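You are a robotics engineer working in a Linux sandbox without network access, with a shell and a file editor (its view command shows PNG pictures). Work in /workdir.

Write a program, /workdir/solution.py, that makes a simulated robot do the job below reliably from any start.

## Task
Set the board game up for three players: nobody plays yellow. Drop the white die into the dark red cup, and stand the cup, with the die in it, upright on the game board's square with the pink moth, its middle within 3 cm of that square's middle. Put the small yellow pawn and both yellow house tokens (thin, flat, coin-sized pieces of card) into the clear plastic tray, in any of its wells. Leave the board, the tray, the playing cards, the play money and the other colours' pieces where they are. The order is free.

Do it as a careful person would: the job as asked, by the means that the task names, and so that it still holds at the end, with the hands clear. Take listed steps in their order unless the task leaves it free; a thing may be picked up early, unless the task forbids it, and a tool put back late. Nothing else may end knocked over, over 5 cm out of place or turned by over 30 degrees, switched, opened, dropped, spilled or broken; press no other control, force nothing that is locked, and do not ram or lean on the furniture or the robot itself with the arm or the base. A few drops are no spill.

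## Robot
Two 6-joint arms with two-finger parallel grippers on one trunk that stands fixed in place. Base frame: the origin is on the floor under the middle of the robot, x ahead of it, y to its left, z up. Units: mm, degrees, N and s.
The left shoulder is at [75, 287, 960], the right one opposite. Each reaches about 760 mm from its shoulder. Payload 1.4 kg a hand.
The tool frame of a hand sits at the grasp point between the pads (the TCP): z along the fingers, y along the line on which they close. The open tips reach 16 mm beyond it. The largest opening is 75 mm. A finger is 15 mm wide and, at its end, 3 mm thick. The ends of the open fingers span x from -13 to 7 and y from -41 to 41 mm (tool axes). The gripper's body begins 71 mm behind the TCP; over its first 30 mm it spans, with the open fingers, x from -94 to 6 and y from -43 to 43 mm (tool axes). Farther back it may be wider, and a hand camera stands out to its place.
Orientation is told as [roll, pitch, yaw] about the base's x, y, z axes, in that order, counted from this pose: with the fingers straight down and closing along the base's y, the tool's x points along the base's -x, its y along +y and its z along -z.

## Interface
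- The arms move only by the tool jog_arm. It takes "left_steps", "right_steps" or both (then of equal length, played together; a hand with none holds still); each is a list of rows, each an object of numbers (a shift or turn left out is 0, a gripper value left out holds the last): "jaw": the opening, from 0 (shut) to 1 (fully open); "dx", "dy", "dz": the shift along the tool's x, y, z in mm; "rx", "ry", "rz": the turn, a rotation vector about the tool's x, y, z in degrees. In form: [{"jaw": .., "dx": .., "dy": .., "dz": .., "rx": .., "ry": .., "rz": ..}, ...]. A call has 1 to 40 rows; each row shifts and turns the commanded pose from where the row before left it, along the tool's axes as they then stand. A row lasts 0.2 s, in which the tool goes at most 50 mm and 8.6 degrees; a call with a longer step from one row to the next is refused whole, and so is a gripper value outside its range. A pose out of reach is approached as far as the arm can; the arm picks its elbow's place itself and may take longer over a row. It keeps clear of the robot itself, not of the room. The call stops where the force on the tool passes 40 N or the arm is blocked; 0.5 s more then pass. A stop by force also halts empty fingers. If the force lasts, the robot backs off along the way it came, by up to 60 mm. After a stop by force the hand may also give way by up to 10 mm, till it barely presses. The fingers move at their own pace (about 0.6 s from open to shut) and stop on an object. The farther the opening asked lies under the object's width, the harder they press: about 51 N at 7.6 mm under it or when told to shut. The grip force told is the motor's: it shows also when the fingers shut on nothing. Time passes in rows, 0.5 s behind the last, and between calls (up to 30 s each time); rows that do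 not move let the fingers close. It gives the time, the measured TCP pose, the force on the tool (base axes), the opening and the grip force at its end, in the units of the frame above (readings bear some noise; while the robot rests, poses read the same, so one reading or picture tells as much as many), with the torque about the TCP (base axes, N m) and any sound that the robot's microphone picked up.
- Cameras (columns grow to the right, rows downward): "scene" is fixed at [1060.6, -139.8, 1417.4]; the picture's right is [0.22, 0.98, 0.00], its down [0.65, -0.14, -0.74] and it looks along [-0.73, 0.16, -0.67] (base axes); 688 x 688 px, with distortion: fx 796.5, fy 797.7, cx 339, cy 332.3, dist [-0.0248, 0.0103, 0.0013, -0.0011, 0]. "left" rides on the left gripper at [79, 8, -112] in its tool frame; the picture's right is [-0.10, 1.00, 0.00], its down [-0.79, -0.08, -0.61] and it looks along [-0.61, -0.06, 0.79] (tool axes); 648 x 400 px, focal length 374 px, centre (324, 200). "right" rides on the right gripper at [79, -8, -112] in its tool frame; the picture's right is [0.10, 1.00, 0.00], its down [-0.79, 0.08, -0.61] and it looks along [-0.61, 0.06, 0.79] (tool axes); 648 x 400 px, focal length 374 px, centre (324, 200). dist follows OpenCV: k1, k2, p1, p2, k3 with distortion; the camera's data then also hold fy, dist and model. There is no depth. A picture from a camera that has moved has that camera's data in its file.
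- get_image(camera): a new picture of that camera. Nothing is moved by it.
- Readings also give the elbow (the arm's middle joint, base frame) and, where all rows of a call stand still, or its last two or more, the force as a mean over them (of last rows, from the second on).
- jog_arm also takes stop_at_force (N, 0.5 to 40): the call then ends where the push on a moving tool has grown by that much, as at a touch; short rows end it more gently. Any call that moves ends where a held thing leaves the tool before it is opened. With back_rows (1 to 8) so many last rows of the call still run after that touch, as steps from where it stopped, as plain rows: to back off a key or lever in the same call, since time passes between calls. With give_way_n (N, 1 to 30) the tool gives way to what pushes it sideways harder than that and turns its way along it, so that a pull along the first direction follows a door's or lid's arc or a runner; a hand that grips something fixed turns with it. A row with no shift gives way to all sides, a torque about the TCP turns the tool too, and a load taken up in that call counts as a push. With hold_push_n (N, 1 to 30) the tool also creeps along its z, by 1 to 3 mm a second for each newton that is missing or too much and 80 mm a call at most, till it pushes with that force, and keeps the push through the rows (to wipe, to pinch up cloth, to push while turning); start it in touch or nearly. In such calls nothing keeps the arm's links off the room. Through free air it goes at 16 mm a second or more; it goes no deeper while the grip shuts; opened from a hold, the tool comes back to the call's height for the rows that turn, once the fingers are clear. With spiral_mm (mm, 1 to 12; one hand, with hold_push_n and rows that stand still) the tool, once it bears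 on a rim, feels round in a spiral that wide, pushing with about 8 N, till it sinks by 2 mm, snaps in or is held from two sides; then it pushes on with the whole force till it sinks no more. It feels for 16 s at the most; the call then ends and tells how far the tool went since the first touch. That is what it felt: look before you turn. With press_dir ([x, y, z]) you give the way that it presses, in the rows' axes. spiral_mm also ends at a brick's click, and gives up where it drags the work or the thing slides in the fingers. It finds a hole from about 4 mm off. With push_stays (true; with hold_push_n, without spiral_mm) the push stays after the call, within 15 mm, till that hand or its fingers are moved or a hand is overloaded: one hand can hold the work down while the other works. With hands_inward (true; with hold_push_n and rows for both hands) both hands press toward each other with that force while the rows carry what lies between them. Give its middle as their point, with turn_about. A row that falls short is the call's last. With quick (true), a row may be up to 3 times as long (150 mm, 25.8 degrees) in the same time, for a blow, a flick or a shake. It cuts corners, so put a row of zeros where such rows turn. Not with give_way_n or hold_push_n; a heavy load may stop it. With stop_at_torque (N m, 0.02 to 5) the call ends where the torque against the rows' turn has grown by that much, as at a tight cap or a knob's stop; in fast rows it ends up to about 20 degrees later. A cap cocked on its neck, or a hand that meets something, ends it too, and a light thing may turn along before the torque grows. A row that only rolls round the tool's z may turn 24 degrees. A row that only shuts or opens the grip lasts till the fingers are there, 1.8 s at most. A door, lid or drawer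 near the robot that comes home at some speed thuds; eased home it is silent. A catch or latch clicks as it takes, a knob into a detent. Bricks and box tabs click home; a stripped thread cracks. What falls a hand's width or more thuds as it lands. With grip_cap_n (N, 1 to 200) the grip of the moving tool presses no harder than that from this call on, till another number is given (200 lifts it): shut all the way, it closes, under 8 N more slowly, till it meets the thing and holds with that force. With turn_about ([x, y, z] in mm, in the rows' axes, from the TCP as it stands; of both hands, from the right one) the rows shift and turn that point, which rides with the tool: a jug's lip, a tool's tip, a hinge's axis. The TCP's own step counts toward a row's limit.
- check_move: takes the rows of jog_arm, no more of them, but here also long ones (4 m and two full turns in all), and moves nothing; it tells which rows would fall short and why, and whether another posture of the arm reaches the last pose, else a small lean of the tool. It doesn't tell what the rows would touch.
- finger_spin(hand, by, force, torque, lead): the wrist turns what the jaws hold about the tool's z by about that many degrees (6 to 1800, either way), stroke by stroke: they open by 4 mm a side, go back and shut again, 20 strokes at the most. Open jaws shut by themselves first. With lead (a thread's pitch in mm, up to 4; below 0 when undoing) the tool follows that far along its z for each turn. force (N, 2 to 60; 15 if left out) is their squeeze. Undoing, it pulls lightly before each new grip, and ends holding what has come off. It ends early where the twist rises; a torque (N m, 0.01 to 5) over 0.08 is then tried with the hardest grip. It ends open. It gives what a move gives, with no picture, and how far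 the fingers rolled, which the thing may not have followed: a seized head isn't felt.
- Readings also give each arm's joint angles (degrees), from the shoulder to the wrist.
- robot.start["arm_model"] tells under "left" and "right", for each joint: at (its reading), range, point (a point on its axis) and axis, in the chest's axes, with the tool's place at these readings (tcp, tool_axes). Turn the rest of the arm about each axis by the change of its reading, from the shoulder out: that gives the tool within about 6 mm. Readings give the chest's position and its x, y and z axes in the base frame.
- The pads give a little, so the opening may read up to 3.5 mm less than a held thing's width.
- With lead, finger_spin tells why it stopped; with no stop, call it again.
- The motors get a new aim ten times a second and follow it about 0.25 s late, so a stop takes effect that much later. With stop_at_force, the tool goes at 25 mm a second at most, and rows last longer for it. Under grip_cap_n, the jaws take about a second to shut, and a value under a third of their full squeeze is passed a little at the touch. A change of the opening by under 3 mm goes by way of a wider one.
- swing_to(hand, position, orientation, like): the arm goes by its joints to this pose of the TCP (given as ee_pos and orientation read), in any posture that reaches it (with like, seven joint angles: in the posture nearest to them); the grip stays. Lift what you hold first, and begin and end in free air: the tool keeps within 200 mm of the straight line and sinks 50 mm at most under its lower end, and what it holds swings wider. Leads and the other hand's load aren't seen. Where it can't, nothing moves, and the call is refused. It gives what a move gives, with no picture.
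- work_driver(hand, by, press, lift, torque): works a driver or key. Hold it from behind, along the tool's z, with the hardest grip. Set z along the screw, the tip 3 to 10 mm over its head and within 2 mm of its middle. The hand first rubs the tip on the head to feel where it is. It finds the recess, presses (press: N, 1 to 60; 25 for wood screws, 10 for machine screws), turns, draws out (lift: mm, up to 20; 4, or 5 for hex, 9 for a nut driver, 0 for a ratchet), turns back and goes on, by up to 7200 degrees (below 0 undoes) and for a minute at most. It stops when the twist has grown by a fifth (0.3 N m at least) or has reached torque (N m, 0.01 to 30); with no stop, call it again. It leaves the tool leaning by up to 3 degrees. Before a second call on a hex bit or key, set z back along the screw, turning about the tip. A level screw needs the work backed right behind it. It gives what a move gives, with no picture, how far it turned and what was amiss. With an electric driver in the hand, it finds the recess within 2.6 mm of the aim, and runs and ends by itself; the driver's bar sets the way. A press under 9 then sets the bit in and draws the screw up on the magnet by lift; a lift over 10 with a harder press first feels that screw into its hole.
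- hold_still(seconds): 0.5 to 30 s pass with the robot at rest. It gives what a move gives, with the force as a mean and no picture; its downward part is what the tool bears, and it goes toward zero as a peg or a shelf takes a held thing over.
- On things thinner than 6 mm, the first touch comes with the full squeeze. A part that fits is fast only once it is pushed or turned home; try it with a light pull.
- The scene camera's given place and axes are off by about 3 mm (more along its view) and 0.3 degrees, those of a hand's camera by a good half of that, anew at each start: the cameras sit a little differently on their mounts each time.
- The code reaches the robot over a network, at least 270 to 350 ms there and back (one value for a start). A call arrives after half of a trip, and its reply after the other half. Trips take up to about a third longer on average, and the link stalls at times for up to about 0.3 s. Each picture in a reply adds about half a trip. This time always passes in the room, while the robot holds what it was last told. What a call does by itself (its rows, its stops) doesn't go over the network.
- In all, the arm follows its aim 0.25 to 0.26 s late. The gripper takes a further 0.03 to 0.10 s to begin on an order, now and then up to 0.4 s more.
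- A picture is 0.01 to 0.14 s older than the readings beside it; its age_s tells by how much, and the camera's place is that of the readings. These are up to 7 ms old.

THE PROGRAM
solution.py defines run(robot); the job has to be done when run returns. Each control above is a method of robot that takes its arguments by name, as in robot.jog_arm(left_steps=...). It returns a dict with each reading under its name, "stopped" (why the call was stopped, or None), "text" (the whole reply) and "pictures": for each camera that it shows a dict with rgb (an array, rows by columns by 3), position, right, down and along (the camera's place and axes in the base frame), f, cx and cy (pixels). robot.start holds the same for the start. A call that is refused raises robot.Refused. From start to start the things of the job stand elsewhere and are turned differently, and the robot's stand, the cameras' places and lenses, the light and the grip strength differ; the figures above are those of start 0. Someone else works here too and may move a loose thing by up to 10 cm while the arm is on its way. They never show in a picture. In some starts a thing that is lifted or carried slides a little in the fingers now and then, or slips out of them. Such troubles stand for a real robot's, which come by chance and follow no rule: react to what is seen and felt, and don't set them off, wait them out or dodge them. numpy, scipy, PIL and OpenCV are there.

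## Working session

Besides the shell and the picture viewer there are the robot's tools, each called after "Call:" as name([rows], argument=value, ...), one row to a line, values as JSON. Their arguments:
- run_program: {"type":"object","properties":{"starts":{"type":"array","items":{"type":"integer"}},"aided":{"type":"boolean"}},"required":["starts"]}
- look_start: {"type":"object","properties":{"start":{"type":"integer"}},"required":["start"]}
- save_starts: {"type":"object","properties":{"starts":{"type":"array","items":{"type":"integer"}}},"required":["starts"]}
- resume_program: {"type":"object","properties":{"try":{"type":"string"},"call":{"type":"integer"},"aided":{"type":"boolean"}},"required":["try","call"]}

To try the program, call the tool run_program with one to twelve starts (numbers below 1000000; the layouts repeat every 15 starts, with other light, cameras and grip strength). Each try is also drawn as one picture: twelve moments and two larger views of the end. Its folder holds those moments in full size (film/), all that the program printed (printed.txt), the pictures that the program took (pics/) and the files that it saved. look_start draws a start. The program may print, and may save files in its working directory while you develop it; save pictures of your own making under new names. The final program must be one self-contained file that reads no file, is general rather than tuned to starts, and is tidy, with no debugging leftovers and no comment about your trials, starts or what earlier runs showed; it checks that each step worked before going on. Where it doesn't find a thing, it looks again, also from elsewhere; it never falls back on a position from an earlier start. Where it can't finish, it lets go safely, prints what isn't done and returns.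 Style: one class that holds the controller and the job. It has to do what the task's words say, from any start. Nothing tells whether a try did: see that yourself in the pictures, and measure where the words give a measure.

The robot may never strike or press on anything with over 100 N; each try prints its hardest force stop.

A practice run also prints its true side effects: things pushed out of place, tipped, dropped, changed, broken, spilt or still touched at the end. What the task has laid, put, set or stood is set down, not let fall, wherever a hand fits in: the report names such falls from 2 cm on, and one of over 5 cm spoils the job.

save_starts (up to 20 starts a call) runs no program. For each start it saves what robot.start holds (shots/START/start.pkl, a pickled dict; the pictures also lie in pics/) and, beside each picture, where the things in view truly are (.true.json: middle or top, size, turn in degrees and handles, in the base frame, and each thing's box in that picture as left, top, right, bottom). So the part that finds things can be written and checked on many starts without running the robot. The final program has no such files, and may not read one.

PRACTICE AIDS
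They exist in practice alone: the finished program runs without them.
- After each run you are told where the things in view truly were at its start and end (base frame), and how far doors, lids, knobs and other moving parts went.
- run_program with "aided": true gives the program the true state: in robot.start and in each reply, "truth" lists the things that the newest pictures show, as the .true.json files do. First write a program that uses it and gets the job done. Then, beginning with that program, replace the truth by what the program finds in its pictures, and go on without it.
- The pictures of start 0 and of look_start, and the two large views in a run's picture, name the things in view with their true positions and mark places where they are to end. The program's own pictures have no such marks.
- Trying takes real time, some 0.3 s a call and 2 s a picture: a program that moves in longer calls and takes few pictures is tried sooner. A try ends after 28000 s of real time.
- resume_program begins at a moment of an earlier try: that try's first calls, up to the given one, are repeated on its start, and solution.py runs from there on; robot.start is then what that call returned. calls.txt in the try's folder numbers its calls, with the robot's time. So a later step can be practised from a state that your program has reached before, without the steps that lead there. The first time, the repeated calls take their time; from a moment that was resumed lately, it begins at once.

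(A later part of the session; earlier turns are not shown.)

Call:
run_program(starts=[0,8], aided=true)

```text
start 0: the program ran to its end; ended at 714 s after 273 calls; force stops 0; side effects: yellow pawn on the floor; yellow pawn was dropped, not set down; yellow pawn was let fall 71 cm into its place; picture: runs/008_start0/film.png
truly, at the start (base frame, mm): die middle [458.0, -23.0, 746.0], turned -150.0 degrees; dice cup middle [424.0, -136.0, 778.0], turned 129.0 degrees; pink moth square top [545.0, -219.0, 741.0], turned -90.0 degrees; yellow pawn middle [425.0, 53.0, 745.0], turned -90.0 degrees; clear game tray middle [594.0, 152.0, 753.0], turned 90.0 degrees; yellow house token middle [427.0, 121.0, 740.0], turned -105.0 degrees; yellow house token middle [408.0, 164.0, 740.0], turned 20.0 degrees; yellow-backed golden moth card middle [450.0, -247.0, 744.0]; yellow-backed silver whale card middle [453.0, -247.0, 746.0]; yellow-backed night moth card middle [449.0, -247.0, 743.0]; yellow-backed white egret card middle [453.0, -247.0, 745.0]; yellow-backed sand crab card middle [447.0, -249.0, 742.0]; yellow-backed purple crab card middle [443.0, -249.0, 740.0]; yellow-backed red crane card middle [452.0, -248.0, 745.0]; yellow-backed turtle card middle [445.0, -251.0, 741.0]; yellow-backed speckled hen card middle [451.0, -250.0, 744.0]
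truly, at the end (base frame, mm): 
token 10 10 7 [406.9 158.6] z752.3 [(19.5, 11.9), (19.5, 12.3), 19.5, 19.5]
token 5 5 7 [416. 156.] z754.2 [(19.6, 6.1), (19.6, 6.8), 19.6, 19.6]
token 10 3 7 [415.4 154.8] z753.2 [(19.5, 13.2), (19.8, 6.4), 19.8, 19.8]
token 5 5 3 [420.1 150.2] z754.4 [(0.0, 39.5), (0.0, 39.5), 0.0, 0.0]
token 10 10 3 [420.1 149.1] z752.8 [(19.6, 12.6), (19.6, 12.4), 19.6, 19.6]
token 20 20 7 [427.5 143.9] z754.4 [(19.3, 18.1), (19.3, 18.8), 19.3, 19.3]
token 5 5 0 [426.7 142.5] z754.8 [(0.1, 3.2), (0.1, 3.4), 0.1, 0.1]
token 10 10 12 [426.5 142.7] z753.0 [(19.4, 13.1), (19.4, 13.1), 19.4, 19.4]
token 10 10 7 [427. 142.] z752.6 [(19.6, 8.8), (19.6, 8.7), 19.6, 19.6]
token 5 5 7 [427.  141.1] z753.2 [(19.5, 7.1), (19.5, 6.1), 19.5, 19.5]
token 10 3 7 [429.1 136.4] z753.0 [(19.1, 12.4), (19.8, 5.9), 19.8, 19.8]
token 5 5 3 [428.2 134.7] z755.0 [(19.9, 5.5), (19.9, 5.2), 19.9, 19.9]
token 10 10 3 [432.  130.3] z753.8 [(0.1, 13.9), (0.1, 13.6), 0.1, 0.1]
token 20 20 7 [431.3 120. ] z754.9 [(0.0, 49.7), (0.0, 49.4), 0.0, 0.0]
token 5 5 0 [430.4 114.5] z755.5 [(0.2, 8.8), (0.2, 9.1), 0.2, 0.2]
token 10 10 12 [429.1 122.1] z754.3 [(13.5, 7.9), (0.5, 4.7), 0.5, 0.5]
pawn long 10 [424.   45.2] 91 z755.3 [(26.0, 10.1), (26.0, 9.4), 26.0, 26.0]
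pawn base 10 [423.   42.9] 90 z754.4 [(12.2, 10.8), (12.2, 10.9), 12.2, 12.2]
pawn neck 10 [424.2  44. ] 109 z755.6 [(10.1, 24.9), (10.2, 7.4), 10.2, 10.2]
pawn mid 5 [423.9  44.5] 106 z755.9 [(12.7, 6.2), (12.7, 6.3), 12.7, 12.7]
pawn long 5 [438.4  51.4] 125 z755.8 [(25.7, 6.4), (25.7, 6.1), 25.7, 25.7]
pawn base 5 [437.5  50. ] 125 z776.8 [(0.4, 0.8), (0.3, 0.0), 0.3, 0.3]
the pawn is not where it was seen

start 8: the program ran to its end; ended at 684 s after 258 calls; force stops 0; side effects: none; picture: runs/008_start8/film.png
truly, at the start (base frame, mm): die middle [398.0, 15.0, 746.0], turned 83.0 degrees; dice cup middle [417.0, -80.0, 778.0], turned 65.0 degrees; pink moth square top [545.0, -169.0, 741.0], turned -90.0 degrees; yellow pawn middle [425.0, 103.0, 745.0], turned -90.0 degrees; clear game tray middle [619.0, 164.0, 753.0], turned -19.0 degrees; yellow house token middle [426.0, 334.0, 740.0], turned -93.0 degrees; yellow house token middle [503.0, 399.0, 740.0], turned 13.0 degrees; yellow-backed golden moth card middle [450.0, -197.0, 744.0]; yellow-backed purple crab card middle [443.0, -199.0, 740.0]; yellow-backed silver whale card middle [453.0, -197.0, 746.0]; yellow-backed night moth card middle [449.0, -197.0, 743.0]; yellow-backed sand crab card middle [447.0, -199.0, 742.0]; yellow-backed red crane card middle [452.0, -198.0, 745.0]; yellow-backed turtle card middle [445.0, -201.0, 741.0]; yellow-backed speckled hen card middle [451.0, -200.0, 744.0]; yellow-backed starfish card middle [456.0, -203.0, 742.0]
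truly, at the end (base frame, mm): die middle [398.0, 15.0, 746.0], turned 83.0 degrees; dice cup middle [417.0, -80.0, 778.0], turned 65.0 degrees; pink moth square top [545.0, -169.0, 741.0], turned -90.0 degrees; yellow pawn middle [478.0, 74.0, 745.0], turned 159.0 degrees; clear game tray middle [619.0, 164.0, 753.0], turned -19.0 degrees; yellow house token middle [426.0, 334.0, 740.0], turned -93.0 degrees; yellow house token middle [498.0, 404.0, 740.0], turned 15.0 degrees; yellow-backed silver whale card middle [453.0, -197.0, 746.0]; yellow-backed golden moth card middle [450.0, -197.0, 744.0]; yellow-backed night moth card middle [449.0, -197.0, 743.0]; yellow-backed red crane card middle [452.0, -198.0, 745.0]; yellow-backed sand crab card middle [447.0, -199.0, 742.0]; yellow-backed purple crab card middle [443.0, -199.0, 740.0]; yellow-backed speckled hen card middle [451.0, -200.0, 744.0]; yellow-backed turtle card middle [445.0, -201.0, 741.0]; yellow-backed starfish card middle [456.0, -203.0, 742.0]
token 10 10 7 [502.9 400.4] z754.1 [(19.3, 13.4), (19.3, 13.0), 19.3, 19.3]
token 5 5 7 [503.  400.6] z754.9 [(20.1, 6.4), (20.1, 6.4), 20.1, 20.1]
token 10 3 7 [503.3 400.9] z753.1 [(19.6, 13.9), (19.7, 7.2), 19.7, 19.7]
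token 5 5 3 [503.3 401.1] z756.2 [(0.1, 43.2), (0.1, 43.1), 0.1, 0.1]
token 10 10 3 [503.5 401. ] z753.6 [(19.5, 13.7), (19.5, 13.9), 19.5, 19.5]
token 20 20 7 [503.5 401. ] z753.4 [(19.2, 17.3), (19.2, 16.8), 19.2, 19.2]
token 5 5 0 [503.4 401. ] z764.3 [(0.2, 24.8), (0.2, 24.2), 0.2, 0.2]
token 10 10 12 [503.3 401.1] z752.7 [(19.6, 10.3), (19.6, 11.0), 19.6, 19.6]
token 10 10 7 [503.2 401.2] z754.4 [(19.7, 12.1), (19.6, 11.5), 19.6, 19.6]
token 5 5 7 [503.1 401.2] z755.3 [(20.0, 7.1), (20.0, 7.0), 20.0, 20.0]
token 10 3 7 [496.4 400.4] z763.0 [(0.0, 0.0), (0.0, 0.0), 0.0, 0.0]
token 5 5 3 [496.1 401.1] z754.3 [(19.7, 7.2), (19.7, 7.1), 19.7, 19.7]
token 10 10 3 [501.3 402.3] z754.0 [(19.3, 11.9), (19.3, 12.5), 19.3, 19.3]
token 20 20 7 [501.  402.6] z757.8 [(19.3, 16.9), (19.3, 16.8), 19.3, 19.3]
token 5 5 0 [500.2 402.5] z765.4 [(0.0, 44.0), (0.0, 43.7), 0.0, 0.0]
token 10 10 12 [499.6 402.8] z753.6 [(19.4, 13.6), (19.4, 13.6), 19.4, 19.4]
pawn long 10 [426.  103.5] 91 z756.1 [(25.6, 8.1), (25.6, 7.9), 25.6, 25.6]
pawn base 10 [425.7 102.3] 91 z754.9 [(12.3, 13.1), (12.3, 12.6), 12.3, 12.3]
pawn neck 10 [437.4  97.2] 93 z754.6 [(10.6, 12.2), (10.6, 12.8), 10.5, 10.5]
pawn mid 5 [432.9  96.6] 81 z755.0 [(12.6, 7.4), (12.6, 6.7), 12.6, 12.6]
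pawn long 5 [432.9  96.6] 81 z755.5 [(0.2, 44.9), (0.2, 44.2), 0.2, 0.2]
the pawn is not where it was seen
```

```bash
cd /workdir; cat runs/008_*/printed.txt | cut -c1-200
```

```text
token 10 10 7 [406.9 158.6] z752.3 [(19.5, 11.9), (19.5, 12.3), 19.5, 19.5]
token 5 5 7 [416. 156.] z754.2 [(19.6, 6.1), (19.6, 6.8), 19.6, 19.6]
token 10 3 7 [415.4 154.8] z753.2 [(19.5, 13.2), (19.8, 6.4), 19.8, 19.8]
token 5 5 3 [420.1 150.2] z754.4 [(0.0, 39.5), (0.0, 39.5), 0.0, 0.0]
token 10 10 3 [420.1 149.1] z752.8 [(19.6, 12.6), (19.6, 12.4), 19.6, 19.6]
token 20 20 7 [427.5 143.9] z754.4 [(19.3, 18.1), (19.3, 18.8), 19.3, 19.3]
token 5 5 0 [426.7 142.5] z754.8 [(0.1, 3.2), (0.1, 3.4), 0.1, 0.1]
token 10 10 12 [426.5 142.7] z753.0 [(19.4, 13.1), (19.4, 13.1), 19.4, 19.4]
token 10 10 7 [427. 142.] z752.6 [(19.6, 8.8), (19.6, 8.7), 19.6, 19.6]
token 5 5 7 [427.  141.1] z753.2 [(19.5, 7.1), (19.5, 6.1), 19.5, 19.5]
token 10 3 7 [429.1 136.4] z753.0 [(19.1, 12.4), (19.8, 5.9), 19.8, 19.8]
token 5 5 3 [428.2 134.7] z755.0 [(19.9, 5.5), (19.9, 5.2), 19.9, 19.9]
token 10 10 3 [432.  130.3] z753.8 [(0.1, 13.9), (0.1, 13.6), 0.1, 0.1]
token 20 20 7 [431.3 120. ] z754.9 [(0.0, 49.7), (0.0, 49.4), 0.0, 0.0]
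token 5 5 0 [430.4 114.5] z755.5 [(0.2, 8.8), (0.2, 9.1), 0.2, 0.2]
token 10 10 12 [429.1 122.1] z754.3 [(13.5, 7.9), (0.5, 4.7), 0.5, 0.5]
pawn long 10 [424.   45.2] 91 z755.3 [(26.0, 10.1), (26.0, 9.4), 26.0, 26.0]
pawn base 10 [423.   42.9] 90 z754.4 [(12.2, 10.8), (12.2, 10.9), 12.2, 12.2]
pawn neck 10 [424.2  44. ] 109 z755.6 [(10.1, 24.9), (10.2, 7.4), 10.2, 10.2]
pawn mid 5 [423.9  44.5] 106 z755.9 [(12.7, 6.2), (12.7, 6.3), 12.7, 12.7]
pawn long 5 [438.4  51.4] 125 z755.8 [(25.7, 6.4), (25.7, 6.1), 25.7, 25.7]
pawn base 5 [437.5  50. ] 125 z776.8 [(0.4, 0.8), (0.3, 0.0), 0.3, 0.3]
the pawn is not where it was seen
token 10 10 7 [502.9 400.4] z754.1 [(19.3, 13.4), (19.3, 13.0), 19.3, 19.3]
token 5 5 7 [503.  400.6] z754.9 [(20.1, 6.4), (20.1, 6.4), 20.1, 20.1]
token 10 3 7 [503.3 400.9] z753.1 [(19.6, 13.9), (19.7, 7.2), 19.7, 19.7]
token 5 5 3 [503.3 401.1] z756.2 [(0.1, 43.2), (0.1, 43.1), 0.1, 0.1]
token 10 10 3 [503.5 401. ] z753.6 [(19.5, 13.7), (19.5, 13.9), 19.5, 19.5]
token 20 20 7 [503.5 401. ] z753.4 [(19.2, 17.3), (19.2, 16.8), 19.2, 19.2]
token 5 5 0 [503.4 401. ] z764.3 [(0.2, 24.8), (0.2, 24.2), 0.2, 0.2]
token 10 10 12 [503.3 401.1] z752.7 [(19.6, 10.3), (19.6, 11.0), 19.6, 19.6]
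token 10 10 7 [503.2 401.2] z754.4 [(19.7, 12.1), (19.6, 11.5), 19.6, 19.6]
token 5 5 7 [503.1 401.2] z755.3 [(20.0, 7.1), (20.0, 7.0), 20.0, 20.0]
token 10 3 7 [496.4 400.4] z763.0 [(0.0, 0.0), (0.0, 0.0), 0.0, 0.0]
token 5 5 3 [496.1 401.1] z754.3 [(19.7, 7.2), (19.7, 7.1), 19.7, 19.7]
token 10 10 3 [501.3 402.3] z754.0 [(19.3, 11.9), (19.3, 12.5), 19.3, 19.3]
token 20 20 7 [501.  402.6] z757.8 [(19.3, 16.9), (19.3, 16.8), 19.3, 19.3]
token 5 5 0 [500.2 402.5] z765.4 [(0.0, 44.0), (0.0, 43.7), 0.0, 0.0]
token 10 10 12 [499.6 402.8] z753.6 [(19.4, 13.6), (19.4, 13.6), 19.4, 19.4]
pawn long 10 [426.  103.5] 91 z756.1 [(25.6, 8.1), (25.6, 7.9), 25.6, 25.6]
pawn base 10 [425.7 102.3] 91 z754.9 [(12.3, 13.1), (12.3, 12.6), 12.3, 12.3]
pawn neck 10 [437.4  97.2] 93 z754.6 [(10.6, 12.2), (10.6, 12.8), 10.5, 10.5]
pawn mid 5 [432.9  96.6] 81 z755.0 [(12.6, 7.4), (12.6, 6.7), 12.6, 12.6]
pawn long 5 [432.9  96.6] 81 z755.5 [(0.2, 44.9), (0.2, 44.2), 0.2, 0.2]
the pawn is not where it was seen
```

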